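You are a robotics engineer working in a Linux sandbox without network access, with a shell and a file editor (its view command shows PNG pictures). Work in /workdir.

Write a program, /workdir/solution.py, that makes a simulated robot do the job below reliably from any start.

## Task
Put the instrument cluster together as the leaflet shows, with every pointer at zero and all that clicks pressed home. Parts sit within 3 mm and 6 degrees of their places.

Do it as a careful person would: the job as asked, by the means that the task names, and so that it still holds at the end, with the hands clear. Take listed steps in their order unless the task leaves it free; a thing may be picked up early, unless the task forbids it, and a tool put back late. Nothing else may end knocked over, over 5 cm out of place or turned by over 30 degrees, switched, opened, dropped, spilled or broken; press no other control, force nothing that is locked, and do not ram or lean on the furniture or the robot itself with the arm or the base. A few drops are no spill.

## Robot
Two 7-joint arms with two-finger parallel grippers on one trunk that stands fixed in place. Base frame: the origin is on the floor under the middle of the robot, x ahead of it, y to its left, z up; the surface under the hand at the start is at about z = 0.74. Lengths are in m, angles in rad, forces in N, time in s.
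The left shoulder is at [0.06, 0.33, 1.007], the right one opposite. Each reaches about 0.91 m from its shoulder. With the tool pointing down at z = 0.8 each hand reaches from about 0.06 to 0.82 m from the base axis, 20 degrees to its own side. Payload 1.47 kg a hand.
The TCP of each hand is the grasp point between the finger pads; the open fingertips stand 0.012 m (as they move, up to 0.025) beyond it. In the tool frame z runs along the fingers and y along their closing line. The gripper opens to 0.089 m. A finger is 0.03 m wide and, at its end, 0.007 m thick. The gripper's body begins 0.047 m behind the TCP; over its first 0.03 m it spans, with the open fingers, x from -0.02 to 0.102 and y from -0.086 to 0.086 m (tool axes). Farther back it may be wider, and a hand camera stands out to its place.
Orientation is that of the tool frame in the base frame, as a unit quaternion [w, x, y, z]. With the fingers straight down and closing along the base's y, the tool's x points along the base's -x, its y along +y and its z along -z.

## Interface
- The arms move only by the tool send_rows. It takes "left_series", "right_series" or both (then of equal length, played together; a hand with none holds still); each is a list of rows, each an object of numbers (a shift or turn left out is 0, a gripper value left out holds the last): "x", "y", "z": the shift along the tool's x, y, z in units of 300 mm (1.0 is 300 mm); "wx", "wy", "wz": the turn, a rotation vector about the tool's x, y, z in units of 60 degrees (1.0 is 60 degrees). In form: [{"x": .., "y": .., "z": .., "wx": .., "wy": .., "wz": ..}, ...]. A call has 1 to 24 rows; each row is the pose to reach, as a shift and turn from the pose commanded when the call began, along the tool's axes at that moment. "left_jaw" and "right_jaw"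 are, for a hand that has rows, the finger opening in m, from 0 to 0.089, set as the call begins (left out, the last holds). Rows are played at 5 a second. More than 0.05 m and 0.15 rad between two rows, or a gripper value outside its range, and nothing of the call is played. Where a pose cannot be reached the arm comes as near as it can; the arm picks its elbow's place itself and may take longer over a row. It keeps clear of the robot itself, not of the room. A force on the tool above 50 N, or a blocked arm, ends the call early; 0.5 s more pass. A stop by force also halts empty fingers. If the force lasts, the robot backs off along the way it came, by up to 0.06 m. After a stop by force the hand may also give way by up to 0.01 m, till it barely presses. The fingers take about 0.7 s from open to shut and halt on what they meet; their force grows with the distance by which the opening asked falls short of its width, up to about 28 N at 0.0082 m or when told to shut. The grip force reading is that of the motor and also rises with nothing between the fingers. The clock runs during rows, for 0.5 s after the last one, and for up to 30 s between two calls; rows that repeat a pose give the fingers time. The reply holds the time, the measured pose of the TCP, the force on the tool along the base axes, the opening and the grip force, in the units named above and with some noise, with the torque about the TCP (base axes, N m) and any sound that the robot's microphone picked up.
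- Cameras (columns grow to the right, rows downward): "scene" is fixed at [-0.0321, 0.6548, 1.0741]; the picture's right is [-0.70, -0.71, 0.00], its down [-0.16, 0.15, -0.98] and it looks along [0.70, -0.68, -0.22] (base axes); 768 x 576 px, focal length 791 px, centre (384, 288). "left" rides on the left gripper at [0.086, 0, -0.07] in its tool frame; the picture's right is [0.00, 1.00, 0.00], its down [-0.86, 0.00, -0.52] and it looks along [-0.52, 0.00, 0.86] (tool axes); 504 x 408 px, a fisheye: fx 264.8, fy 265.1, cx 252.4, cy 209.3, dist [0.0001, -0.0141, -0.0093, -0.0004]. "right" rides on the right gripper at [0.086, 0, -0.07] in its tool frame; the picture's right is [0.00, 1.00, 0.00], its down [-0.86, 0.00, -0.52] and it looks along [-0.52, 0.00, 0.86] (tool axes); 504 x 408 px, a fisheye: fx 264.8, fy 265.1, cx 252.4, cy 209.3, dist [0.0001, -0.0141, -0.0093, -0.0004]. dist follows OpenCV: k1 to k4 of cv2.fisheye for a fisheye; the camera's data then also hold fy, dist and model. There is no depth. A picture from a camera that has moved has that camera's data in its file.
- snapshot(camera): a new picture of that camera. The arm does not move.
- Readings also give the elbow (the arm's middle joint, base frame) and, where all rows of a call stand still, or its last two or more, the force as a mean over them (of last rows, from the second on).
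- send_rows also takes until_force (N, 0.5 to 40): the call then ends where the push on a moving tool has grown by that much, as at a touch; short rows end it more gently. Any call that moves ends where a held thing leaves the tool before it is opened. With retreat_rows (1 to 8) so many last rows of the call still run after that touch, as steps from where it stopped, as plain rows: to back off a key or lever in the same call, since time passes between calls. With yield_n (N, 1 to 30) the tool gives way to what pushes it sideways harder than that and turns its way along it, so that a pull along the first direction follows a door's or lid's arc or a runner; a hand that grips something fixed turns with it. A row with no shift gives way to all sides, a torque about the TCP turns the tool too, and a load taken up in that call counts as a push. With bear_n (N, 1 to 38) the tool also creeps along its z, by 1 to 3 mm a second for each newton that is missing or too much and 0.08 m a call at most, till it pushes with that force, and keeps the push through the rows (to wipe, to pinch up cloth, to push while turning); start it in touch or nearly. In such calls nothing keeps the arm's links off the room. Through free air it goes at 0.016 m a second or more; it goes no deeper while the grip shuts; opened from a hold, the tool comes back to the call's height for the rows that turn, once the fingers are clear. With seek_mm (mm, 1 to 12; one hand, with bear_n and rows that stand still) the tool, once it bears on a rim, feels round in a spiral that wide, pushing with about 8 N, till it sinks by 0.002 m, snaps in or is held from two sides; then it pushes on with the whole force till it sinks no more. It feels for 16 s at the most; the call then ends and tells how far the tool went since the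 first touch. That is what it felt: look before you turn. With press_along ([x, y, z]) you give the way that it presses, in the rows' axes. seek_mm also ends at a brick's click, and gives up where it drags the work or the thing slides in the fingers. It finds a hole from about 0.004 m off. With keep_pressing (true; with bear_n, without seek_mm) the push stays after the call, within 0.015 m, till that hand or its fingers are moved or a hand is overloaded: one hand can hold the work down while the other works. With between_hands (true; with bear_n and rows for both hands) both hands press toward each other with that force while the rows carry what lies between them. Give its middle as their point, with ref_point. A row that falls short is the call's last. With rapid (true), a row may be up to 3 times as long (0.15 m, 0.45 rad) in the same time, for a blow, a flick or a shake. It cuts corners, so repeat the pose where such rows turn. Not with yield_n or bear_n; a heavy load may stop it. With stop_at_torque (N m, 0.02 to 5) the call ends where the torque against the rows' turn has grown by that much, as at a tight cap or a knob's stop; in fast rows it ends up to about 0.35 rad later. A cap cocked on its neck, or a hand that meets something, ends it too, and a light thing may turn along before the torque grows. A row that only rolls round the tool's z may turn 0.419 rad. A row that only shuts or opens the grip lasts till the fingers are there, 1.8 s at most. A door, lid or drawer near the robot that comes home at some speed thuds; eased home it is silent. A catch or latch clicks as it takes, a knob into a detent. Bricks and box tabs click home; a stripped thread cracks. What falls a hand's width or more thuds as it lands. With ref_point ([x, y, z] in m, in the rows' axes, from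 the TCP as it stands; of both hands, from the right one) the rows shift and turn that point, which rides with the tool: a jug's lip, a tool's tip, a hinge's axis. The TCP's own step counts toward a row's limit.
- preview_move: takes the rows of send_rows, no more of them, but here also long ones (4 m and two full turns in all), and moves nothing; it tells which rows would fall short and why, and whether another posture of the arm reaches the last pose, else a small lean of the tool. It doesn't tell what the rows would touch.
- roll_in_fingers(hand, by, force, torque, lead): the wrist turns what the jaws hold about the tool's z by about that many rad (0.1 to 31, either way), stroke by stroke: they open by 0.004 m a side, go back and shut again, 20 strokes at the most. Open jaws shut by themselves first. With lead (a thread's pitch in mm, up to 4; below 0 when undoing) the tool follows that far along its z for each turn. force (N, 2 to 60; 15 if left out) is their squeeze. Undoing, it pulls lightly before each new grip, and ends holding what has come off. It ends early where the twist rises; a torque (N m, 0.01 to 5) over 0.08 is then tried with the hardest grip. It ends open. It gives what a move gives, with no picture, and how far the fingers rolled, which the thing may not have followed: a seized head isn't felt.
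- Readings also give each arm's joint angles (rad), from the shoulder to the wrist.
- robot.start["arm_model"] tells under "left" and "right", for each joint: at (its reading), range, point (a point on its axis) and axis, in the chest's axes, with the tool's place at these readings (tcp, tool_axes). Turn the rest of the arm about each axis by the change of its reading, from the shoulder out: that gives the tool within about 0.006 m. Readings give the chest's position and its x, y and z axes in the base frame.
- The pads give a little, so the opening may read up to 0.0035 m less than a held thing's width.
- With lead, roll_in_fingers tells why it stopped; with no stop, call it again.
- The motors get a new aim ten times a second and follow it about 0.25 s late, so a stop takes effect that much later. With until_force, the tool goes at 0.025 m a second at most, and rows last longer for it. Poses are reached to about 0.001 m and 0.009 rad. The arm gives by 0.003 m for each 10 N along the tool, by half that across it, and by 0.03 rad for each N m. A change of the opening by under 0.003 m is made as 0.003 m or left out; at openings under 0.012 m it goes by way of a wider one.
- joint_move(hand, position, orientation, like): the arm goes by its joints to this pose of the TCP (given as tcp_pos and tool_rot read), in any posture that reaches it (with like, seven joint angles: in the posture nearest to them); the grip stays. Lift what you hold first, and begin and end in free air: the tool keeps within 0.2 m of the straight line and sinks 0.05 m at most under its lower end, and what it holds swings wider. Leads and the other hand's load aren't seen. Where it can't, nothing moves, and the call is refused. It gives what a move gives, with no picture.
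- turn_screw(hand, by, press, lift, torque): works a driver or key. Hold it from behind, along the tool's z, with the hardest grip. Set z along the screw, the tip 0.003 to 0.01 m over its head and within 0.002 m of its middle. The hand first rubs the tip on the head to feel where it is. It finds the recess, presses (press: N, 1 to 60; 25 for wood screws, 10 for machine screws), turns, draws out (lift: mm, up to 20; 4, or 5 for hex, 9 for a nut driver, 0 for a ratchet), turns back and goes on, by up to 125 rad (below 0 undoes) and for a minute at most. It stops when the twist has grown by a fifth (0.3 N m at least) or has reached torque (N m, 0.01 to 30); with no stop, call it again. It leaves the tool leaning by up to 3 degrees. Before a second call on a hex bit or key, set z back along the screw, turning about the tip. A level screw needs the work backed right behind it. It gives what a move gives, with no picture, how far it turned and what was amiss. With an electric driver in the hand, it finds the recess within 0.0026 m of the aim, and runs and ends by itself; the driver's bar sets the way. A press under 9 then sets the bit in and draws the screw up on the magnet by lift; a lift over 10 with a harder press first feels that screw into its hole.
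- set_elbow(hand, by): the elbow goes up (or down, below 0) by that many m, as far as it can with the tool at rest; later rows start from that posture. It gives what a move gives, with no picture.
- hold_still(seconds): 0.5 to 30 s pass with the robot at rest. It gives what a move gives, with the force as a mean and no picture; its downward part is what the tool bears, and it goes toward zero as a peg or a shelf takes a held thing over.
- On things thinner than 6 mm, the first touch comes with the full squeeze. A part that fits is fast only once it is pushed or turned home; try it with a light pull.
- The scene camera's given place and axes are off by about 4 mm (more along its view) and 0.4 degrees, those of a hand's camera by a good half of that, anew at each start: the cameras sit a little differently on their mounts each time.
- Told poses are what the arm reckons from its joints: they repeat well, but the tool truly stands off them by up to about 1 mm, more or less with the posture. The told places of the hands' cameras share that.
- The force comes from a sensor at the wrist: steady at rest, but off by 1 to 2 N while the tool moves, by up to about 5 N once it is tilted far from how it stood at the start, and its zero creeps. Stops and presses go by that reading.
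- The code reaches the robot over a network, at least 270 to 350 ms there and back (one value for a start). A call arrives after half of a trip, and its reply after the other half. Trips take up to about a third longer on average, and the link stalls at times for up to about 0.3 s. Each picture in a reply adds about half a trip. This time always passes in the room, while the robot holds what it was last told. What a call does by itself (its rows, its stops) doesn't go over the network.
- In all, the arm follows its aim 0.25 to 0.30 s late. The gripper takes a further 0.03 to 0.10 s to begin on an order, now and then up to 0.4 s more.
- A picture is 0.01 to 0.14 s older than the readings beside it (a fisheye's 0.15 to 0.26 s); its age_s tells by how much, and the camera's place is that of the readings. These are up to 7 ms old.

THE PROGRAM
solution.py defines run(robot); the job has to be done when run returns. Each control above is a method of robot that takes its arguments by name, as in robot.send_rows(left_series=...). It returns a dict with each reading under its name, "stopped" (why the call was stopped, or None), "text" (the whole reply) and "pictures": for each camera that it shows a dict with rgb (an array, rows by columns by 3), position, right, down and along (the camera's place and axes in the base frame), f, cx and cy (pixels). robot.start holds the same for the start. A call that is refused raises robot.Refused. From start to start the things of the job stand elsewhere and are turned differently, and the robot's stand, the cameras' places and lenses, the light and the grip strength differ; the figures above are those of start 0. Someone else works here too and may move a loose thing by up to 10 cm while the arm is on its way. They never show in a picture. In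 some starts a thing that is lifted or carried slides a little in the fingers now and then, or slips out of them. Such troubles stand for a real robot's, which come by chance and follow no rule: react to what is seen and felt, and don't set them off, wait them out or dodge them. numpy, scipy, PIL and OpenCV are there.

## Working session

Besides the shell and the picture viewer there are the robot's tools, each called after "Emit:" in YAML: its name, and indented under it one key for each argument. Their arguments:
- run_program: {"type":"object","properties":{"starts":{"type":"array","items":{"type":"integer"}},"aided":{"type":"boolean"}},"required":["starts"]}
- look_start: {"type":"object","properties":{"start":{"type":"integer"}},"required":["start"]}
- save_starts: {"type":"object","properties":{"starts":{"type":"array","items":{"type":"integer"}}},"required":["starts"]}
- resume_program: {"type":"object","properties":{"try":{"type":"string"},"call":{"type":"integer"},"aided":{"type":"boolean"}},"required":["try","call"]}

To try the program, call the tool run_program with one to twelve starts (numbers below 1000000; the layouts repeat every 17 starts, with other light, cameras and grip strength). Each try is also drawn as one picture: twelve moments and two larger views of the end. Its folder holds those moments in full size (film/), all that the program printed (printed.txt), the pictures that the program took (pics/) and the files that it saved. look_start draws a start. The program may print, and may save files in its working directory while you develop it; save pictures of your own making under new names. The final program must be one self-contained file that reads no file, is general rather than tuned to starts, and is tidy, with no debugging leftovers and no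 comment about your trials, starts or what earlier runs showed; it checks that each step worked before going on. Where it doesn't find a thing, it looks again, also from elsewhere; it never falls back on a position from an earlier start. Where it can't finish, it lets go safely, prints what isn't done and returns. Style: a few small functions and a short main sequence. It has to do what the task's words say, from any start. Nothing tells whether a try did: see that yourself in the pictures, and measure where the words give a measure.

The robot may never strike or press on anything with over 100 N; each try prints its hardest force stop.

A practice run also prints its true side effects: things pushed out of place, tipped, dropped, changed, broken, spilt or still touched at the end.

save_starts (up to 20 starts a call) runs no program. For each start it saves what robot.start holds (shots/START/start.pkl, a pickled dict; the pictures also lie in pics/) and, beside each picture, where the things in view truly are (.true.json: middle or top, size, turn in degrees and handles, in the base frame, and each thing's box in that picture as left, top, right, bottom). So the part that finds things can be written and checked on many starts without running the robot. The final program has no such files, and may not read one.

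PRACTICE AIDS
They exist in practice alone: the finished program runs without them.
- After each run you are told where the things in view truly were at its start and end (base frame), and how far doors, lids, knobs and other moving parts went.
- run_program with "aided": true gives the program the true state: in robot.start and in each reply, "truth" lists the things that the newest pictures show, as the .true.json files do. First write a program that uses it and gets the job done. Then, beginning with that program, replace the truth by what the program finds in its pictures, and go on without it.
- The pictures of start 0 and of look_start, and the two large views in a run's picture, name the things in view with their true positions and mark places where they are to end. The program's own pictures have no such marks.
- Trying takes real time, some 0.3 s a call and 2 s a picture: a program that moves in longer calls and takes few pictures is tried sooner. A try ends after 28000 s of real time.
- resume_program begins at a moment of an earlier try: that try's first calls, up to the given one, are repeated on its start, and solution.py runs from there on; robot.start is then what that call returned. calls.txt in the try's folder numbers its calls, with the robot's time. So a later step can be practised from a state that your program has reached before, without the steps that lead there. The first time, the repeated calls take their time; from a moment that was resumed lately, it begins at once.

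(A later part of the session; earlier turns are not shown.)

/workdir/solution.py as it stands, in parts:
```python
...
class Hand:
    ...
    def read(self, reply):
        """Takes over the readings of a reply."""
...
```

```bash
cd /workdir && cat final.py && python3 final.py && wc -l solution.py && python3 -c "import ast;ast.parse(open('solution.py').read())" && sed -n 1,420p solution.py
```

```text
"src/*.py without the development notes -> solution.py"
import glob,re,sys
text=''.join(open(f).read() for f in sorted(glob.glob('/workdir/src/*.py')))
text=re.sub(r'(?m)^ *note\(.*\)\n','',text)
text=re.sub(r'(?m) +$','',text)
assert 'note(' not in text
compile(text,'solution.py','exec')
open(sys.argv[1] if sys.argv[1:] else '/workdir/solution.py','w').write(text)
1752 solution.py
"""Puts the instrument cluster together in the order of the leaflet.

Poses are 4x4 matrices. Part frames have x to the right and y to the rear of the
finished cluster and z up; their measures are given in mm.
"""
from collections import namedtuple
from functools import lru_cache
from itertools import product

import cv2
import numpy as np
from scipy.spatial.transform import Rotation

MM = 1e-3


class Trouble(Exception):
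    """A step did not work out."""


# ---------------------------------------------------------------- poses

def pose(position=(0, 0, 0), rotation=np.eye(3)):
    T = np.eye(4)
    T[:3, :3], T[:3, 3] = rotation, position
    return T


def shift(x=0.0, y=0.0, z=0.0):
    """A shift in mm."""
    return pose(np.array([x, y, z]) * MM)


def spin(vector):
    """A turn by a rotation vector in rad."""
    return pose(rotation=cv2.Rodrigues(np.array(vector, float))[0])


def turn(x=0.0, y=0.0, z=0.0):
    """A turn by a rotation vector in degrees."""
    return spin(np.radians([x, y, z]))


def inv(T):
    return pose(-T[:3, :3].T @ T[:3, 3], T[:3, :3].T)


def apply(T, points):
    return np.asarray(points) @ T[:3, :3].T + T[:3, 3]


def rotvec(T):
    return Rotation.from_matrix(T[:3, :3]).as_rotvec()


def unit(v):
    return v / (np.linalg.norm(v, axis=-1, keepdims=True) + 1e-12)


def grid(xs, ys):
    """Points in the plane z = 0, rows by columns, from coordinates in mm."""
    return np.stack(np.broadcast_arrays(xs[None], ys[:, None], 0.0), -1) * MM


def heading(T):
    return np.degrees(np.arctan2(T[1, 0], T[0, 0]))


def tilt(T):
    return np.degrees(np.arccos(np.clip(T[2, 2], -1, 1)))


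def level(T):
    return pose(T[:3, 3]) @ turn(z=heading(T))


def apart(A, B):
    """The distance in mm and the angle in degrees between two poses."""
    return np.linalg.norm(A[:3, 3] - B[:3, 3]) / MM, np.degrees(np.linalg.norm(rotvec(inv(A) @ B)))


def blend(A, B, t):
    T = A @ spin(rotvec(inv(A) @ B) * t)
    T[:3, 3] = A[:3, 3] + t * (B[:3, 3] - A[:3, 3])
    return T


def sweep(A, B, roll):
    """Poses from A to B that turn about their own z the way round that comes nearest to roll (rad)."""
    D = inv(A) @ B
    twist = np.arctan2(D[1, 0] - D[0, 1], D[0, 0] + D[1, 1])
    twist += 2 * np.pi * round((roll - twist) / (2 * np.pi))
    return [blend(A, B @ spin((0, 0, -twist)), t) @ spin((0, 0, twist * t)) for t in np.linspace(0, 1, 4)]


DOWN = turn(y=180)
CAMERA = shift(85.6, 0, -69.9) @ turn(y=-31.15) @ turn(z=90)


def hand_at(position, yaw=0.0, lean=0.0):
    """A tool pose pointing down; at yaw 0 its camera is on the robot's side, and lean tips it forward."""
    return pose(position) @ turn(z=yaw) @ turn(y=-lean) @ DOWN


def tip_length(width):
    """How far the fingertips stand beyond the TCP (mm) at this opening (mm)."""
    return np.sqrt(55 ** 2 - (width / 2 - 9) ** 2) - 29.0


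def pinch(width, depth, yaw=0.0, offset=0.0, lean=0.0):
    """A tool pose that grips the origin, offset mm toward the camera and depth mm over the fingers' lowest corner."""
    a = np.radians(lean)
    beyond = (depth - (15.5 - np.sign(lean) * offset) * abs(np.sin(a))) / np.cos(a)
    return hand_at((0, 0, 0), yaw, lean) @ shift(-offset, 0, beyond - tip_length(width))


# ---------------------------------------------------------------- shapes

# A colour is u = log(red / green), v = log(blue / green), their tolerance and the range of log(green), all against
# white. Gloss and shade may stretch it along u, while v falls by slant.
Colour = namedtuple('Colour', 'u v tolerance dark light stretch slant', defaults=[1.0, 0.0])
BLUE, GREEN = Colour(-0.47, 0.41, 0.09, -2.0, 0.2), Colour(-0.52, -0.32, 0.22, -2.0, 0.2)
MINT, GLASS = Colour(-0.19, -0.07, 0.08, -1.2, 0.6), Colour(-0.29, 0.32, 0.08, -1.5, 0.2)
WHITE, BLACK = Colour(-0.02, 0.02, 0.14, -0.1, 2.0), Colour(-0.03, 0.07, 0.25, -5.0, -0.75)
GREY, OLIVE = Colour(-0.04, 0.07, 0.1, -1.2, 0.3), Colour(-0.04, -0.2, 0.14, -1.4, 0.4)
COBALT, IVORY = Colour(-0.47, 0.57, 0.09, -2.5, 0.2, 3.5, 0.6), Colour(0.0, 0.01, 0.16, -0.5, 2.0)
RED, ORANGE = Colour(1.15, 0.0, 0.65, -3.0, 0.2), Colour(0.65, -0.1, 0.62, -1.5, 0.5)
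AMBER, SLATE = Colour(0.18, -0.52, 0.28, -2.0, 0.5), Colour(-0.03, 0.07, 0.2, -5.0, -0.4)


def line(a, b, sign=0, step=4.0):
    """Edge samples: point, tangent and contrast (1: brighter on the tangent's left seen from above)."""
    a, b = np.array(a, float), np.array(b, float)
    n = max(2, int(np.linalg.norm(b - a) / step))
    t = np.linspace(0, 1, n + 2)[1:-1, None]
    return np.hstack([(a + t * (b - a)) * MM, np.tile([*unit(b - a), sign], (n, 1))])


def frame(x, y, z, w, h, sign=0, step=4.0):
    corners = [(x + i * w / 2, y + j * h / 2, z) for i, j in ((-1, -1), (1, -1), (1, 1), (-1, 1))]
    return np.vstack([line(corners[k - 1], corners[k], sign, step) for k in range(4)])


def ring(x, y, z, r, sign=0, n=16):
    a = np.arange(n) * 2 * np.pi / n
    c, s, one = np.cos(a), np.sin(a), np.ones(n)
    return np.stack([(x + r * c) * MM, (y + r * s) * MM, z * one * MM, -s, c, 0 * one, sign * one], 1)


def slab(origin, rays, low, high, axis):
    along = np.where(np.abs(rays[..., axis]) < 1e-9, 1e-9, rays[..., axis])
    a, b = (low - origin[axis]) / along, (high - origin[axis]) / along
    return np.minimum(a, b), np.maximum(a, b)


class Box:
    def __init__(self, x, y, z, colour=None):
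        self.low, self.high = np.sort([x, y, z], 1).T * MM
        self.colour, self.hull = colour, np.array([(a, b, c) for a in x for b in y for c in z]) * MM

    def span(self, origin, rays):
        """Where the rays enter and leave the solid."""
        enter, leave = zip(*(slab(origin, rays, self.low[k], self.high[k], k) for k in range(3)))
        return np.max(enter, 0), np.min(leave, 0)

    def outline(self, eye):
        (x0, y0, z0), (x1, y1, z1) = self.low / MM, self.high / MM
        return np.vstack([frame((x0 + x1) / 2, (y0 + y1) / 2, z, x1 - x0, y1 - y0, 0, 1.2) for z in (z0, z1)]
                         + [line((x, y, z0), (x, y, z1), 0, 1.2) for x in (x0, x1) for y in (y0, y1)])

    def gap(self, points):
        """The least sideways distance to points that the box comes to or passes when it moves along z."""
        points = points[points[:, 2] < self.high[2] + 0.7 * MM, :2]
        outside = np.maximum(0, np.maximum(self.low[:2] - points, points - self.high[:2]))
        return np.hypot(*outside.T).min(initial=1.0) / MM


class Rod:
    """An upright cylinder."""

    def __init__(self, x, y, z, r, colour=None):
        self.centre, self.z, self.r = np.array([x, y]) * MM, np.array(z) * MM, r * MM
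        self.colour, self.hull = colour, np.vstack([ring(x, y, end, r)[:, :3] for end in z])

    def span(self, origin, rays):
        o, d = origin[:2] - self.centre, rays[..., :2]
        a, b = d[..., 0] ** 2 + d[..., 1] ** 2 + 1e-14, d @ o
        square = b * b - a * (o @ o - self.r ** 2)
        root = np.sqrt(np.abs(square)) * np.sign(square)
        enter, leave = slab(origin, rays, *self.z, 2)
        return np.maximum((-b - root) / a, enter), np.minimum((-b + root) / a, leave)

    def outline(self, eye):
        (x, y), (z0, z1), r, way = self.centre / MM, self.z / MM, self.r / MM, eye[:2] - self.centre
        sides = np.arctan2(way[1], way[0]) + np.arccos(self.r / max(self.r, np.linalg.norm(way))) * np.array([-1, 1])
        flanks = zip(x + r * np.cos(sides), y + r * np.sin(sides))
        return np.vstack([ring(x, y, z, r, 0, int(6 * r)) for z in (z0, z1)]
                         + [line((*p, z0), (*p, z1), 0, 1.0) for p in flanks])


class Shape:
    """Coloured solids.

    rests are the poses in which they lie over the ground, marks the edges that show them (else their
    outlines do), keys the colours by which they are found, flips the moves that are easy to mistake,
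    and tips the degrees by which they may lie aslant.
    """

    def __init__(self, name, solids, rests=(), marks=(), keys=None, flips=(), tips=0.01):
        self.name, self.solids, self.rests, self.marks, self.tips = name, solids, rests, list(marks), tips
        self.hull = np.vstack([solid.hull for solid in solids])
        self.middle = (self.hull.min(0) + self.hull.max(0)) / 2
        self.radius = np.linalg.norm(self.hull - self.middle, axis=1).max()
        self.big, self.flips = self.radius > 0.05, [np.eye(4), *flips]
        self.colours = list(dict.fromkeys(solid.colour for solid in solids if solid.colour))
        self.keys = keys or self.colours

    def edges(self, eye):
        return np.vstack(self.marks or [solid.outline(eye) for solid in self.solids])

    def cast(self, eye, rays):
        """How far the rays go to the shape, and the number of the colour that they meet (-1: none)."""
        depth, paint = np.full(rays.shape[:-1], np.inf), np.full(rays.shape[:-1], -1)
        for solid in self.solids:
            enter, leave = solid.span(eye, rays)
            first = (enter > 0) & (enter < leave) & (enter < depth)
            depth[first], paint[first] = enter[first], self.colours.index(solid.colour) if solid.colour else -1
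        return depth, paint

    def hides(self, eye, points, margin=0.6 * MM):
        depth = np.linalg.norm(points - eye, axis=-1)
        rays, hidden = (points - eye) / depth[..., None], np.zeros(depth.shape, bool)
        for solid in self.solids:
            enter, leave = solid.span(eye, rays)
            hidden |= (enter > 0) & (np.minimum(leave, depth) - enter > margin)
        return hidden

    def gap(self, points):
        return min(solid.gap(points) for solid in self.solids)


def gripper_shape(width, grow=0.0):
    """The gripper in its tool frame, with the edges of the fingers that its camera sees."""
    h, t, g = width / 2, tip_length(width), grow
    solids, marks = [Box((-40, 38), (-54, 54), (-150, -44 + g)), Box((38, 112), (-22, 22), (-110, -50))], []
    for s in (-1, 1):
        solids += [Box((-15.5 - g, 15.5 + g), (s * (h - g), s * (h + 7 + g)), (t - 42, t + g)),
                   Box((-8 - g, 8 + g), (s * h, s * (h + 13 + g)), (t - 42, t - 9 + g)),
                   Box((-16 - g, 16 + g), (s * (h - g - 2), s * (h + 17 + g)), (-60, t - 41 + g)),
                   Box((-11 - g, 11 + g), (s * h, s * (h / 2 + 52 + g)), (-60, t - 46 + g))]
        marks += [line((15.25, s * (h + 7.3), t - 15), (15.25, s * (h + 7.3), t - 4), 0, 1.0),
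                  line((-15.35, s * (h + 0.3), t - 19), (-15.35, s * (h + 0.3), t - 3), 0, 1.5),
                  line((-14, s * (h + 0.3), t - 1.2), (14, s * (h + 0.3), t - 1.2), 0, 2.0)]
    return Shape('gripper', solids, marks=marks)


def walls(x, y, z, thick, colour=None):
    return ([Box((-x, x), (s * y, s * (y - thick)), z, colour) for s in (-1, 1)]
            + [Box((s * x, s * (x - thick)), (-y, y), z, colour) for s in (-1, 1)])


def mirrored(*places):
    return [(s * x, y) for x, y in places for s in (-1, 1)]


def pointer_shape(name, radius, length):
    """The origin is on top of the hub, and the needle lies along x."""
    return Shape(name, [Rod(0, 0, (-10, 0), radius, BLACK), Box((radius, length), (-1.1, 1.1), (-6, -4.5), ORANGE)],
                 [shift(z=10)])


SOCKETS, SPINDLES = mirrored((21, 27), (79, -29)), mirrored((48, 6), (105, -2))
SLOT, STEM, ZERO = (0, -33), (108, -36), -135

HOUSING = Shape('housing', walls(128, 52, (-30, 0), 2, WHITE) + [Box((-126, 126), (-50, 50), (-30, -28), WHITE)],
                [shift(z=30)], [frame(0, 0, 0, 256, 104, 1), frame(0, 0, 0, 252, 100, -1)],
                flips=[shift(-18), shift(18)])
CIRCUIT = Shape('circuit board',
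                [Box((-124, 124), (-48, 48), (-1.6, 0), GREEN), Rod(*STEM, (0, 50), 1.6)]
                + [Rod(*p, (0, 8), 14.4, WHITE) for p in SPINDLES] + [Rod(*p, (8, 26), 1.2) for p in SPINDLES],
                [shift(z=13.6)],
                [frame(0, 0, 0, 248, 96, step=8), frame(*SLOT, 0, 24.8, 3.7, -1, 3)]
                + [ring(*p, 0, 3.6, -1, 12) for p in SOCKETS] + [ring(*p, 8, 14.5, 1, 24) for p in SPINDLES],
                flips=[turn(z=180)], tips=1)
DIAL = Shape('dial plate',
             [Box((-124, 124), (-48, 48), (-2, 0), SLATE), Box((-14, 14), (29, 43), (0, 11), SLATE)]
             + [Box((x * 80, x * 100), (y * 38, y * 46), (-19, -2)) for x in (-1, 1) for y in (-1, 1)],
             [shift(z=19)],
             [frame(0, 0, 0, 248, 96, step=6), frame(*SLOT, 0, 31.7, 13.7)]
             + [ring(*p, 0, r + d * 0.45, d, 24) for p, r in zip(SPINDLES, (37.75, 37.75, 16.75, 16.75))
                for d in (-1, 1)],
             flips=[turn(z=180)], tips=1)
SCALES = Shape('dial plate', DIAL.solids, marks=DIAL.marks[1:])
HOOD = Shape('hood', walls(131, 55, (-23, 0), 7, BLACK), [shift(z=23)],
             [frame(0, 0, z, w, h) for z, w, h in ((0, 262, 110), (0, 248, 96), (-23, 262, 110))], tips=2)
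LENS = Shape('lens', [Box((-134, 134), (-58, 58), (-11, 0), GLASS), Rod(*STEM, (0, 0.3), 6.5, BLACK)], [shift(z=20)],
             [ring(*STEM, 0.3, 6.5, -1, 24), ring(*STEM, 0.3, 3.7, 1, 12), frame(0, 0, 0, 268, 116, 1, 8)],
             [GLASS], [turn(z=180), *(shift(x) @ turn(z=yaw) for x in (-12, 12) for yaw in (0, 180))])
LAMP = Shape('lamp', [Rod(0, 0, (-4.5, 0), 3.25, COBALT), Rod(0, 0, (0, 9), 5.7, COBALT),
                      Rod(0, 0, (9, 14), 2.5, IVORY)],
             [shift(z=5.75) @ turn(x=90), np.eye(4), shift(z=4.5), shift(z=14) @ turn(x=180)])
CASE, TONGUE = Box((-17, 17), (-8, 8), (0, 15), GREY), Box((-12, 12), (-1.5, 1.5), (-4.5, 0), BLACK)
DISPLAY = Shape('display',
                [CASE, TONGUE, Box((-17, 17), (-7.9, 7.9), (15, 15.05), OLIVE),
                 Box((-15, 15), (-7.8, -6.6), (15, 15.1), AMBER)],
                [shift(z=8) @ turn(x=90), np.eye(4), shift(z=15) @ turn(x=180)],
                [CASE.outline(None), TONGUE.outline(None)], [GREY, OLIVE],
                [shift(z=7.5) @ turn(x=x) @ turn(z=z) @ shift(z=-7.5)
                 for x in range(0, 360, 90) for z in (0, 180)][1:], tips=15)
BUTTON = Shape('button', [Rod(0, 0, (-13, 0), 4.7, RED), Rod(0, 0, (-13, -1), 5.4, RED)], [shift(z=13)])
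LONG, SHORT = pointer_shape('long pointer', 7, 35), pointer_shape('short pointer', 5.5, 16)

# In the housing, the dial plate's outer edge is easily mistaken for the rim.
AS_FITTED = {DIAL: SCALES}

# The kit board has the frame of the housing that stands on it; the leaflet leans back from its foot.
BOARD = Shape('kit board', [Box((-423, 147), (-93, 217), (-38, -30)), Box((-407.8, -196.2), (36, 68), (-30, -24))]
              + [Box((x * 58, x * 66), (104, 196), (-30, -18)) for x in (-1, 1)]
              + [Box((x * 110, x * 137), (y * 35, y * 60), (-30, -16)) for x in (-1, 1) for y in (-1, 1)]
              + [Rod(-200 - 54 * k, 0, (-30, -24), 7) for k in range(4)] + [Rod(-200, -55, (-30, -24), 3)])
FOOT = Shape('leaflet', [Box((-210, 210), (0, 30), (0, 1), WHITE), Box((-210, 210), (-20, 0), (0, 1), MINT)],
             [shift(z=-8)])
LEAFLET = Shape('leaflet', [Box((-225, 225), (-3, 10), (0, 330))])


class Part:
    """A shape at a pose."""

    def __init__(self, shape, where):
        self.shape, self.pose = shape, where

    @property
    def middle(self):
        return apply(self.pose, self.shape.middle)

    @property
    def upright(self):
        return tilt(self.pose) < 30

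    @property
    def inverted(self):
        return tilt(self.pose) > 135

    @property
    def bottom(self):
        return apply(self.pose, self.shape.hull)[:, 2].min()

    def same(self, other):
        return (self.overlaps(other, 0.4) and self.upright == other.upright
                and abs(self.middle[2] - other.middle[2]) < 3 * MM)

    def overlaps(self, other, share):
        return np.linalg.norm((self.middle - other.middle)[:2]) < share * max(self.shape.radius, other.shape.radius)


# ---------------------------------------------------------------- pictures

class View:
    """A picture of a hand's camera, with the pose of the tool that took it."""

    def __init__(self, picture, hand):
        self.hand, self.tool, self.width, self.maps = hand, hand.pose, hand.width, {}
        self.rgb = picture['rgb'].astype(np.float32)
        self.focal = np.array([picture['f'], picture['fy']])
        self.centre = np.array([picture['cx'], picture['cy']]) - 0.5
        self.dist = np.array([*picture['dist'][::-1], 1.0])
        self.gripper = gripper_shape(self.width, grow=1.2)
        red, green, blue = np.log(cv2.GaussianBlur(self.rgb, (0, 0), 0.6) + 3).transpose(2, 0, 1)
        self.tint = np.dstack([red - green, blue - green, green])

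    @property
    def camera(self):
        return self.tool @ self.hand.mount

    def project(self, points):
        """Pixels of points given in the camera's frame."""
        r = np.linalg.norm(points[..., :2], axis=-1) + 1e-12
        angle = np.arctan2(r, points[..., 2])
        return self.centre + self.focal * points[..., :2] * (angle * np.polyval(self.dist, angle ** 2) / r)[..., None]

    def shows(self, points, others=()):
        """Which points of the camera's frame are in the picture and hidden by neither the gripper nor other things."""
        pixels, size = self.project(points), np.array(self.rgb.shape[1::-1])
        seen = ((pixels > 3) & (pixels < size - 4)).all(-1) & (unit(points)[..., 2] > 0.53)
        seen &= ~self.gripper.hides(self.hand.mount[:3, 3], apply(self.hand.mount, points), 0.0)
        for other in others:
            into = inv(other.pose) @ self.camera
            rays, centre = unit(points), apply(inv(into), other.shape.middle)
            near = seen & (np.linalg.norm(np.cross(rays, centre), axis=-1) < other.shape.radius)
            seen[near] = ~other.shape.hides(into[:3, 3], apply(into, points[near]))
        return seen

    def closeness(self, point, others=()):
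        """How well a point of the base frame is seen: zero if it is not."""
        point = apply(inv(self.camera), [point])
        return (self.shows(point, others) * point[:, 2] / (point ** 2).sum())[0]

    def white(self):
        """The tint of white in this camera, from the blue of the kit boards."""
        tints, blue = self.tint.reshape(-1, 3), np.array(BLUE[:2])
        for tolerance in (0.25, 0.15, 0.08, 0.05, 0.05):
            near = tints[(np.abs(tints[:, :2] - blue) < tolerance).all(1) & (tints[:, 2] > 3.3)]
            if len(near) < 1500:
                return None
            blue = np.median(near[:, :2], 0)
        return np.median(near, 0) - (*BLUE[:2], -0.48)

    def likeness(self, colour, pixels):
        """How like a colour the picture is at these pixels, from 0 to 1."""
        if colour not in self.maps:
            u, v, light = (self.tint - self.hand.white - (colour.u, colour.v, 0)).transpose(2, 0, 1)
            off = ((u / colour.stretch) ** 2 + (v + colour.slant * u) ** 2) / colour.tolerance ** 2
            within = np.clip(0.5 + 4 * np.minimum(light - colour.dark, colour.light - light), 0, 1)
            self.maps[colour] = (within / (1 + off ** 2)).astype(np.float32)
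        return sample(self.maps[colour], pixels)

    def seen(self, colour, points):
        """How like a colour these points of the base frame look; zero where they are out of sight."""
        points = apply(inv(self.camera), points)
        return self.shows(points) * self.likeness(colour, self.project(points))
```

```bash
cd /workdir && sed -n 420,860p solution.py
```

```text
        return self.shows(points) * self.likeness(colour, self.project(points))

    def find_edges(self, T, edges, reach):
        """For each edge sample the strongest step in colour across it: pixel, normal and weight."""
        points = apply(T, edges[:, :3])
        pixels = self.project(points)
        along = unit(self.project(points + 1e-4 * edges[:, 3:6] @ T[:3, :3].T) - pixels)
        normal = along[:, ::-1] * (1, -1)
        offsets = np.arange(-reach - 1, reach + 1.01, 0.25)
        across = pixels[:, None] + offsets[:, None] * normal[:, None]
        profile = sum(sample(self.rgb, across + k * along[:, None], cv2.INTER_CUBIC) for k in (-1, 0, 1)) / 3
        step, offsets = profile[:, 6:] - profile[:, :-6], offsets[3:-3]
        strength = np.where(edges[:, 6:] == 0, np.linalg.norm(step, axis=2), edges[:, 6:] * step.sum(2) / 1.7)
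        before, here, after = strength[:, :-2], strength[:, 1:-1], strength[:, 2:]
        peaks = np.where((here >= before) & (here > after), here, 0) / (1 + (offsets[1:-1] / reach) ** 2)
        best = np.arange(len(edges)), peaks.argmax(1)
        a, b, c = before[best], here[best], after[best]
        offset = offsets[1:-1][best[1]] + 0.25 * np.clip((a - c) / (2 * (a - 2 * b + c) - 1e-6), -1, 1)
        return pixels + offset[:, None] * normal, normal, np.clip((peaks[best] - 5) / 20, 0, 1)


def sample(image, pixels, how=cv2.INTER_LINEAR):
    return cv2.remap(image, pixels.astype(np.float32), None, how)


# ---------------------------------------------------------------- finding parts

@lru_cache(None)
def template(shape, rest):
    """A resting shape seen from above: its pose over the ground, pixel size, height, and its colours' masks by yaw."""
    T = pose(-apply(shape.rests[rest], shape.middle) * (1, 1, 0)) @ shape.rests[rest]
    pixel = float(np.clip(shape.radius / MM / 14, 1.2, 3.5))
    count = int(shape.radius / MM / pixel) + 5
    steps = (np.arange(3 * (2 * count + 1)) - 3 * count - 1) * pixel / 3
    eye = apply(inv(T), (0, 0, 20.0))
    depth, paint = shape.cast(eye, unit(apply(inv(T), grid(steps, steps)) - eye))
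    masks, turned = {}, {}
    for colour in shape.keys:
        inner = (paint == shape.colours.index(colour)).astype(np.float32)
        if inner.sum() > 100:
            outer = cv2.dilate(inner, cv2.getStructuringElement(cv2.MORPH_ELLIPSE, (21, 21))) - inner
            masks[colour] = 9 * cv2.resize(inner / inner.sum() - outer / outer.sum(), (2 * count + 1,) * 2,
                                           interpolation=cv2.INTER_AREA)
    for yaw in range(0, 360, 3 if shape.big else 15):
        about = cv2.getRotationMatrix2D((count, count), -yaw, 1)
        new = np.array([cv2.warpAffine(mask, about, mask.shape) for mask in masks.values()])
        if all(np.abs(new - old).sum() > 0.13 * np.abs(new).sum() for old in turned.values()):
            turned[yaw] = new
    return T, pixel, 20 - np.median(depth[paint >= 0]), list(masks), turned


def sightings(view, shape, ground, centre, reach, others=()):
    """Score, pose and the point seen, for the places within reach mm that look like a shape resting at this height."""
    for rest in range(len(shape.rests)):
        T, pixel, height, colours, turned = template(shape, rest)
        steps = np.arange(-reach, reach, pixel)
        plane = grid(steps, steps) + (*centre[:2], ground + height)
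        points = apply(inv(view.camera), plane)
        seen, pixels = view.shows(points, others), view.project(points)
        layers = [np.where(seen, view.likeness(colour, pixels), np.float32(0.3)) for colour in colours]
        scores = [np.prod([cv2.filter2D(layer, -1, mask).clip(0) for layer, mask in zip(layers, masks)], 0)
                  for masks in turned.values()]
        best, yaws = np.max(scores, 0) ** (1 / len(colours)), np.array(list(turned))[np.argmax(scores, 0)]
        for _ in range(6):
            row, column = np.unravel_index(best.argmax(), best.shape)
            if best[row, column] > 0.2:
                place = pose((*plane[row, column, :2], ground)) @ turn(z=yaws[row, column]) @ T
                yield float(best[row, column]), place, plane[row, column]
            cv2.circle(best, (int(column), int(row)), int(shape.radius / MM / pixel), -1, -1)


def fit_edges(pairs, place, spread, reaches):
    """Finds the parameters x for which the marks of shapes best match pictures.

    pairs holds (view, shape, other things in the way); place(x) gives each shape's pose in
    its camera, and spread how far each parameter is expected to be from zero.
    Returns x and the share of the edges that were found where they belong.
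    """
    spread = np.asarray(spread, float)
    x, share = np.zeros(len(spread)), 0.0
    for reach in reaches:
        found = []
        for k, ((view, shape, others), T) in enumerate(zip(pairs, place(x))):
            edges = shape.edges(inv(T)[:3, 3])
            if others is not None:
                edges = edges[~shape.hides(inv(T)[:3, 3], edges[:, :3]) & view.shows(apply(T, edges[:, :3]), others)]
            if len(edges) > 8:
                found.append((k, view, edges[:, :3], *view.find_edges(T, edges, reach)))
        if not found:
            return x, 0.0

        def misses(x):
            poses = place(x)
            return np.concatenate([((view.project(apply(poses[k], points)) - pixels) * normal).sum(1)
                                   for k, view, points, pixels, normal, _ in found])
        clear = np.concatenate([f[-1] for f in found])
        miss, change = misses(x), np.zeros(len(x))
        slopes = np.stack([(misses(x + 0.01 * e) - miss) / 0.01 for e in np.eye(len(x))], 1)
        for scale in (0.6, 0.4, 0.25, 0.2, 0.2):
            weight = 4 * clear / (1 + ((miss + slopes @ change) / (scale * reach)) ** 2) ** 2
            change = -np.linalg.solve(slopes.T * weight @ slopes + np.diag(spread ** -2),
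                                      slopes.T * weight @ miss + x / spread ** 2)
        x = x + change
        share = np.mean((clear > 0.15) & (np.abs(miss + slopes @ change) < 0.7))
    return x, share


def nudge(x):
    return shift(*x[:3]) @ turn(*x[3:6])


FIXED = 1e-3
FLAT = (5, 5, 2, FIXED, FIXED, 4)
WIDE = (7, 5, 3.5, 2.5, 1.5, 1.5)


def locate(views, shape, guess, spread=FLAT, reaches=WIDE, others=()):
    """A part's pose near a guess, by its edges, and how well it matches; spread is along and about its axes."""
    cameras = [inv(view.camera) @ guess for view in views]
    x, share = fit_edges([(view, shape, others) for view in views],
                         lambda x: [C @ nudge(x) for C in cameras], spread, reaches)
    return guess @ nudge(x), share


def resemblance(views, shape, T, others=()):
    """How well the pictures show each colour of a shape where it belongs, from 0 to 1."""
    steps, found = np.linspace(-1, 1, 80) * shape.radius / MM, [[] for _ in shape.colours]
    for view in views:
        C = inv(view.camera) @ T
        centre = apply(C, shape.middle)
        across = unit(np.cross(centre, (0.4, 1, 0)))
        rays = unit(apply(pose(centre, np.transpose([across, np.cross(unit(centre), across), unit(centre)])),
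                          grid(steps, steps)))
        depth, paint = shape.cast(inv(C)[:3, 3], rays @ C[:3, :3])
        points = rays * np.minimum(depth, 1.0)[..., None]
        facing = np.hypot(*np.gradient(np.minimum(depth, 1.0))) < 2 * (steps[1] - steps[0]) * MM
        seen, pixels = view.shows(points, others) & facing, view.project(points)
        for k, colour in enumerate(shape.colours):
            found[k] += view.likeness(colour, pixels)[seen & (paint == k)].tolist()
    return np.mean([(sum(values) + 3) / (len(values) + 10) for values in found])


def along_axes(spread, T):
    """A spread given along the axes of one frame, along those of the frame T in it."""
    return np.sqrt(np.reshape(spread, (2, 3)) ** 2 @ T[:3, :3] ** 2).ravel()


def match(views, shape, guess, spread, others=()):
    """A part's pose near a guess, and how well its edges and colours match there, from 0 to 1."""
    T, share = locate(views, shape, guess, spread, (10, *WIDE) if shape.big else WIDE, others)
    return T, (share + resemblance(views, shape, T, others)) / 2


def match_around(views, shape, guess, spread, others=()):
    """The best match, starting from the guess and from either side of it wherever the spread is wide."""
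    steps = [side * step for step in np.diag(spread)[np.greater(spread, (1, 1, 1, 10, 10, 10))] for side in (-1.3, 1.3)]
    return max((match(views, shape, guess @ nudge(step), spread, others) for step in [np.zeros(6), *steps]),
               key=lambda fit: fit[1] - 0.01 * apart(guess, fit[0])[0])


def settle(views, shape, guess, others=(), sure=False):
    """The pose of a resting part near a rough guess, turned the way that matches best, and how well it does.

    Unless the pictures are sure to tell more, a small part is taken to lie level, at the height guessed.
    """
    spread = (6, 6, 2, shape.tips, shape.tips, 4) if shape.big else (3, 3, 2 if sure else 0.3, FIXED, FIXED, 10)
    fits = [match(views, shape, guess @ flip, along_axes(spread, guess @ flip), others) for flip in shape.flips]
    T, quality = max(fits, key=lambda fit: fit[1])
    if sure and not shape.big and shape.tips > 1:
        aslant, better = match_around(views, shape, T, along_axes((1, 1, 1, shape.tips, shape.tips, 5), T), others)
        if better > quality + 0.08 and apart(T, aslant)[1] > 10:
            return aslant, better
    return T, quality


def calibrate(hand, views, parts):
    """Finds how the camera sits on its hand from its own fingers and from level parts; returns how well all fits."""
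    pairs = [pair for view in views
             for pair in [(view, gripper_shape(view.width), None)] + [(view, part.shape, ()) for part in parts]]

    def poses(x):
        return [level(part.pose) @ shift(*p[:3]) @ turn(z=p[3]) for part, p in zip(parts, x[6:].reshape(-1, 4))]

    def place(x):
        mount = inv(CAMERA @ nudge(x))
        return [mount @ T for view in views for T in (np.eye(4), *(inv(view.tool) @ T for T in poses(x)))]
    x, share = fit_edges(pairs, place, [3, 3, 5, 0.4, 0.4, 0.4] + [6, 6, 6, 3] * len(parts), (14, 10) + WIDE)
    hand.mount = CAMERA @ nudge(x)
    for part, T in zip(parts, poses(x)):
        part.pose = T
    return share


# ---------------------------------------------------------------- arms

CRUISE = 0.875


class Arm:
    """Forward and inverse kinematics from the robot's own arm model."""

    def __init__(self, start, side):
        model = start['arm_model'][side]
        self.chest = pose(start['chest position'], np.array(start['chest axes']).T)
        self.zero, self.limits = np.array(model['at']), np.array(model['range']).T
        self.points, self.axes = np.array(model['point']), unit(np.array(model['axis']))
        self.tool = pose(model['tcp'], Rotation.from_matrix(np.array(model['tool_axes']).T).as_matrix())
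        self.shoulder = apply(self.chest, self.points[0])
        self.sense = 1 if side == 'left' else -1

    def forward(self, q):
        """The tool's pose and its Jacobian."""
        T, points, axes = self.chest, [], []
        for point, axis, angle in zip(self.points, self.axes, q - self.zero):
            points.append(apply(T, point))
            axes.append(T[:3, :3] @ axis)
            joint = spin(axis * angle)
            joint[:3, 3] = point - joint[:3, :3] @ point
            T = T @ joint
        T = T @ self.tool
        return T, np.vstack([np.cross(axes, T[:3, 3] - points).T, np.transpose(axes)])

    def spare(self, T):
        """How much reach is left at this pose, in m."""
        to_shoulder = self.shoulder - apply(T, (0, 0, -0.247))
        along = to_shoulder @ T[:3, 2]
        return 0.648 - np.hypot(along, np.sqrt(max(to_shoulder @ to_shoulder - along ** 2, 0)) - 0.076)

    def posture(self, T):
        """Joint angles for a pose with the elbow up and clear of the joint limits, or None."""
        way = apply(T, (0, 0, -0.247)) - self.shoulder
        azimuth = np.arctan2(way[1], way[0])
        roll = (self.sense * (np.arctan2(-T[1, 0], -T[0, 0]) - azimuth)) % (2 * np.pi) - np.pi
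        low, high = self.limits[0] + 0.25, self.limits[1] - 0.25
        for last in (roll, -roll, 0.0):
            q = np.array([-self.sense * azimuth, 0.4, 0.0, 1.9, 0.0, 0.9, np.clip(last, low[6], high[6])])
            for step in range(40):
                now, jacobian = self.forward(q)
                error = np.r_[T[:3, 3] - now[:3, 3], 0.3 * rotvec(T @ inv(now))]
                jacobian[3:] *= 0.3
                wish = np.where((q < low) | (q > high), 0.1, [0, 0, 1e-2, 0, 0, 0, 0]) * (step < 30)
                goal = np.clip(q * [1, 1, 0, 1, 1, 1, 1], low, high)
                change = np.linalg.solve(jacobian.T @ jacobian + np.diag(wish ** 2 + 2e-4),
                                         jacobian.T @ error + wish ** 2 * (goal - q))
                q = q + change * min(1, 0.4 / (np.abs(change).max() + 1e-9))
            if np.linalg.norm(error) < 1e-3 and (q > low - 0.12).all() and (q < high + 0.12).all() and abs(q[4]) < 1.7:
                return q
        return None

    def strain(self, T):
        """A cost for an awkward elbow or wrist; it is endless where a pose cannot be taken."""
        q = self.posture(T)
        return np.inf if q is None else 4 * abs(q[2]) + 8 * max(0.0, abs(q[6]) - 2.4) + 40 * max(0.0, 0.3 - q[5])


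class Hand:
    """One arm with its gripper and camera; load is the part that it holds, and grip the tool's pose on that part."""

    def __init__(self, robot, side):
        self.robot, self.side, self.arm = robot, side, Arm(robot.start, side)
        self.mount, self.white, self.level, self.snaps = CAMERA, None, None, 0
        self.load, self.grip, self.held, self.origin = None, None, 0.0, None
        self.read(robot.start)
        self.aim = self.pose

    def read(self, reply):
        """Takes over the readings of a reply."""
        w, x, y, z = reply[self.side + '_tool_rot']
        self.pose = pose(reply[self.side + '_tcp_pos'], Rotation.from_quat([x, y, z, w]).as_matrix())
        self.force = np.array(reply[self.side + '_ft_force'])
        self.joints = np.array(reply[self.side + '_joint angles'])
        self.width = reply[self.side + '_grip_width'] / MM
        self.snaps += (reply.get('heard') or '').count('snap')
        if self.load:
            self.load.pose = self.pose @ inv(self.grip)

    def rows(self, path):
        steps = [inv(self.aim) @ T for T in path]
        return [dict(zip(('x', 'y', 'z', 'wx', 'wy', 'wz'),
                         np.r_[step[:3, 3] / 0.3, rotvec(step) / (np.pi / 3)].tolist())) for step in steps]

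    def path(self, goals, step):
        path = [self.aim]
        for goal in goals:
            start, (distance, angle) = path[-1], apart(path[-1], goal)
            count = max(1, int(np.ceil(max(distance / step, angle / 8))))
            path += [blend(start, goal, (k + 1) / count) for k in range(count)]
        return path[1:]

    def arrive(self, reply, goal):
        """Keeps track of the commanded pose and the load after a move; tells whether the goal was reached."""
        self.read(reply)
        self.aim = pose(self.pose[:3, 3], blend(goal, self.pose, 1 if apart(goal, self.pose)[1] > 0.7 else 0.3)[:3, :3])
        if self.load and self.width < self.held - 3:
            name, self.held = self.load.shape.name, self.width
            if self.width < 2:
                self.load = None
            raise Trouble(f'the {name} slipped')
        return not (reply['stopped'] or 'out of reach' in reply['text'])

    def move(self, *goals, jaw=None, step=40.0, rest=1, **options):
        """Goes straight through poses, by step mm a row, and rests at the last for some rows."""
        path = self.path(goals, step) + [goals[-1]] * rest
        if jaw is not None:
            options[self.side + '_jaw'] = float(np.clip(jaw * MM, 0, 0.089))
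        for first in range(0, len(path), 24):
            rows = path[first:first + 24]
            reply = self.robot.send_rows(**{self.side + '_series': self.rows(rows)}, **options)
            if not self.arrive(reply, rows[-1]):
                return False
        return True

    def within_reach(self, T):
        """The pose, moved toward the shoulder or away from it as far as is needed."""
        inward, spare = unit((self.arm.shoulder - T[:3, 3]) * (1, 1, 0)), self.arm.spare(T)
        return pose(inward * 1.1 * (np.clip(spare, 0.012, 0.44) - spare)) @ T

    def raised(self, T, height=CRUISE):
        return self.within_reach(pose((0, 0, max(0.0, height - T[2, 3]))) @ T)

    def swing(self, goal, posture):
        """Goes by the joints into a posture; tells whether the goal was reached."""
        x, y, z, w = Rotation.from_matrix(goal[:3, :3]).as_quat()
        try:
            return self.arrive(self.robot.joint_move(hand=self.side, position=goal[:3, 3].tolist(),
                                                     orientation=[w, x, y, z], like=posture.tolist()), goal)
        except self.robot.Refused:
            return False

    def go(self, goal, jaw=None):
        """Goes through free air: up, across and down; a long way by the joints, which keeps the elbow up."""
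        posture, (distance, angle) = self.arm.posture(goal), apart(self.aim, goal)
        if posture is None:
            raise Trouble('a pose is out of reach')
        if distance < 100 and angle < 25 and np.abs(posture - self.joints).max() < 0.7:
            through = self.move(self.raised(self.aim, goal[2, 3]), self.raised(goal, self.aim[2, 3]), goal, jaw=jaw)
        else:
            if jaw is not None or self.aim[2, 3] < CRUISE - 2 * MM:
                self.move(self.raised(self.aim), jaw=jaw, rest=0)
            over, roll = self.raised(goal), self.arm.sense * (self.joints[6] - posture[6])
            through = (self.swing(over, posture) or self.move(*sweep(self.aim, over, roll))
                       or self.swing(over, self.joints)) and self.move(goal, step=25)
        if not through:
            raise Trouble('the arm did not get through')

    def lower(self, goal, start, end=0.0, force=2.0):
        """Comes from start mm before a pose to end mm beyond it, or to a touch; returns how far beyond it got.

        A load goes straight down, and empty fingers along themselves. Two stops on the way take up the joints' play.
        """
        way = np.array([0, 0, -1.0]) if self.load else goal[:3, 2]
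        far, near, last = (shift(*way * z) @ goal for z in (-start - 3, -start, end))
        back = pose(way * min(0.0, (far - self.aim)[:3, 3] @ way)) @ self.aim
        if self.move(back, far, step=5, until_force=4) and self.move(near, step=3, until_force=4):
            self.move(last, step=2, until_force=force)
        return (self.pose - goal)[:3, 3] @ way / MM

    def press(self, force):
        """Pushes down, and a little toward the shoulder, since the arm gives way outward."""
        way = 0.4 * unit((self.arm.shoulder - self.aim[:3, 3]) * (1, 1, 0)) - (0, 0, 1)
        start, height = self.aim, self.pose[2, 3]
        self.move(pose(way * (force + 3) * MM) @ start, step=1.7, rest=0, until_force=force)
        self.move(pose((0, 0, self.pose[2, 3] - height)) @ start, step=5)

    def take(self, part, grip, width, tolerance=0.12):
        """Shuts the fingers on a part, which centres it between them, and tells whether they hold it."""
        x, _, z = (inv(part.pose @ grip) @ self.pose)[:3, 3] / MM
        opening = self.width
        self.move(self.aim, jaw=0)
        if abs(self.width - width) > tolerance * width + 1:
            self.move(self.aim, jaw=opening)
            return False
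        self.load, self.grip, self.held, self.origin = part, grip @ shift(x, 0, z), self.width, part.pose
        return True

    def release(self, back, wider=5.0):
        self.load = None
        self.move(self.aim, jaw=self.width + wider)
        self.move(self.within_reach(self.aim @ shift(z=-back)), step=15)

    def look(self):
        reply = self.robot.snapshot(camera=self.side)
        self.snaps += (reply.get('heard') or '').count('snap')
        return View(reply['pictures'][self.side], self)

    def measure_load(self, view, spread):
        """Corrects the grip from a picture; the spread is given along the tool's axes."""
        fit = locate if self.load.shape.big else match_around
        T, _ = fit([view], self.load.shape, view.tool @ inv(self.grip), along_axes(spread, inv(self.grip)))
        self.load.pose, self.grip = T, inv(T) @ view.tool

    def lookout(self, x, y, z):
        """A pose from which the camera at this point looks down, the gripper being on the robot's side of it."""
        return self.within_reach(hand_at((x, y, z), 180, -20) @ shift(-86, 0, 70))


# ---------------------------------------------------------------- the bench

# A rough plan takes a part only to lay it down elsewhere; slack is the room left beside a lamp's body (mm).
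Plan = namedtuple('Plan', 'hand grip width opening cost rough slack', defaults=[False, 0.0])
KIT = {CIRCUIT: 1, DIAL: 1, HOOD: 1, LENS: 1, LAMP: 4, LONG: 2, SHORT: 2, BUTTON: 1, DISPLAY: 1}


class Bench:
    """The two hands and what is known of the things before them."""

    def __init__(self, robot):
        self.left, self.right = self.hands = Hand(robot, 'left'), Hand(robot, 'right')
        self.fixed, self.loose, self.views, self.level = [], [], [], 0.748
        self.phantoms, self.snags, self.laid = [], [], []

    def things(self, *but):
        return [part for part in self.fixed + self.loose if part not in but]

    def fitted(self, shape):
        return [part for part in self.fixed if part.shape is shape]

    def fix(self, part):
        self.loose.remove(part)
        self.fixed.append(part)

    def other(self, hand):
        return self.right if hand is self.left else self.left

    def use(self, hand):
        """Parks the other hand at its side."""
        other = self.other(hand)
        if other.arm.sense * other.aim[1, 3] < 0.44 or other.aim[2, 3] < CRUISE - MM:
            other.go(other.lookout(0.45, 0.5 * other.arm.sense, 1.04))
        return hand

    def clear(self, T):
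        """The tool pose, pushed back from the leaflet as far as is needed."""
        for leaflet in self.fitted(LEAFLET):
            x, y, _ = apply(inv(leaflet.pose) @ T, gripper_shape(60).hull).T
            T = pose(-leaflet.pose[:3, 1] * (y[np.abs(x) < 0.25] + 0.015).max(initial=0)) @ T
        return T

    def drop(self, points, things):
        """The points moved up or down to the surface of the table or of the things on it."""
        centre = points.reshape(-1, 3).mean(0)
```

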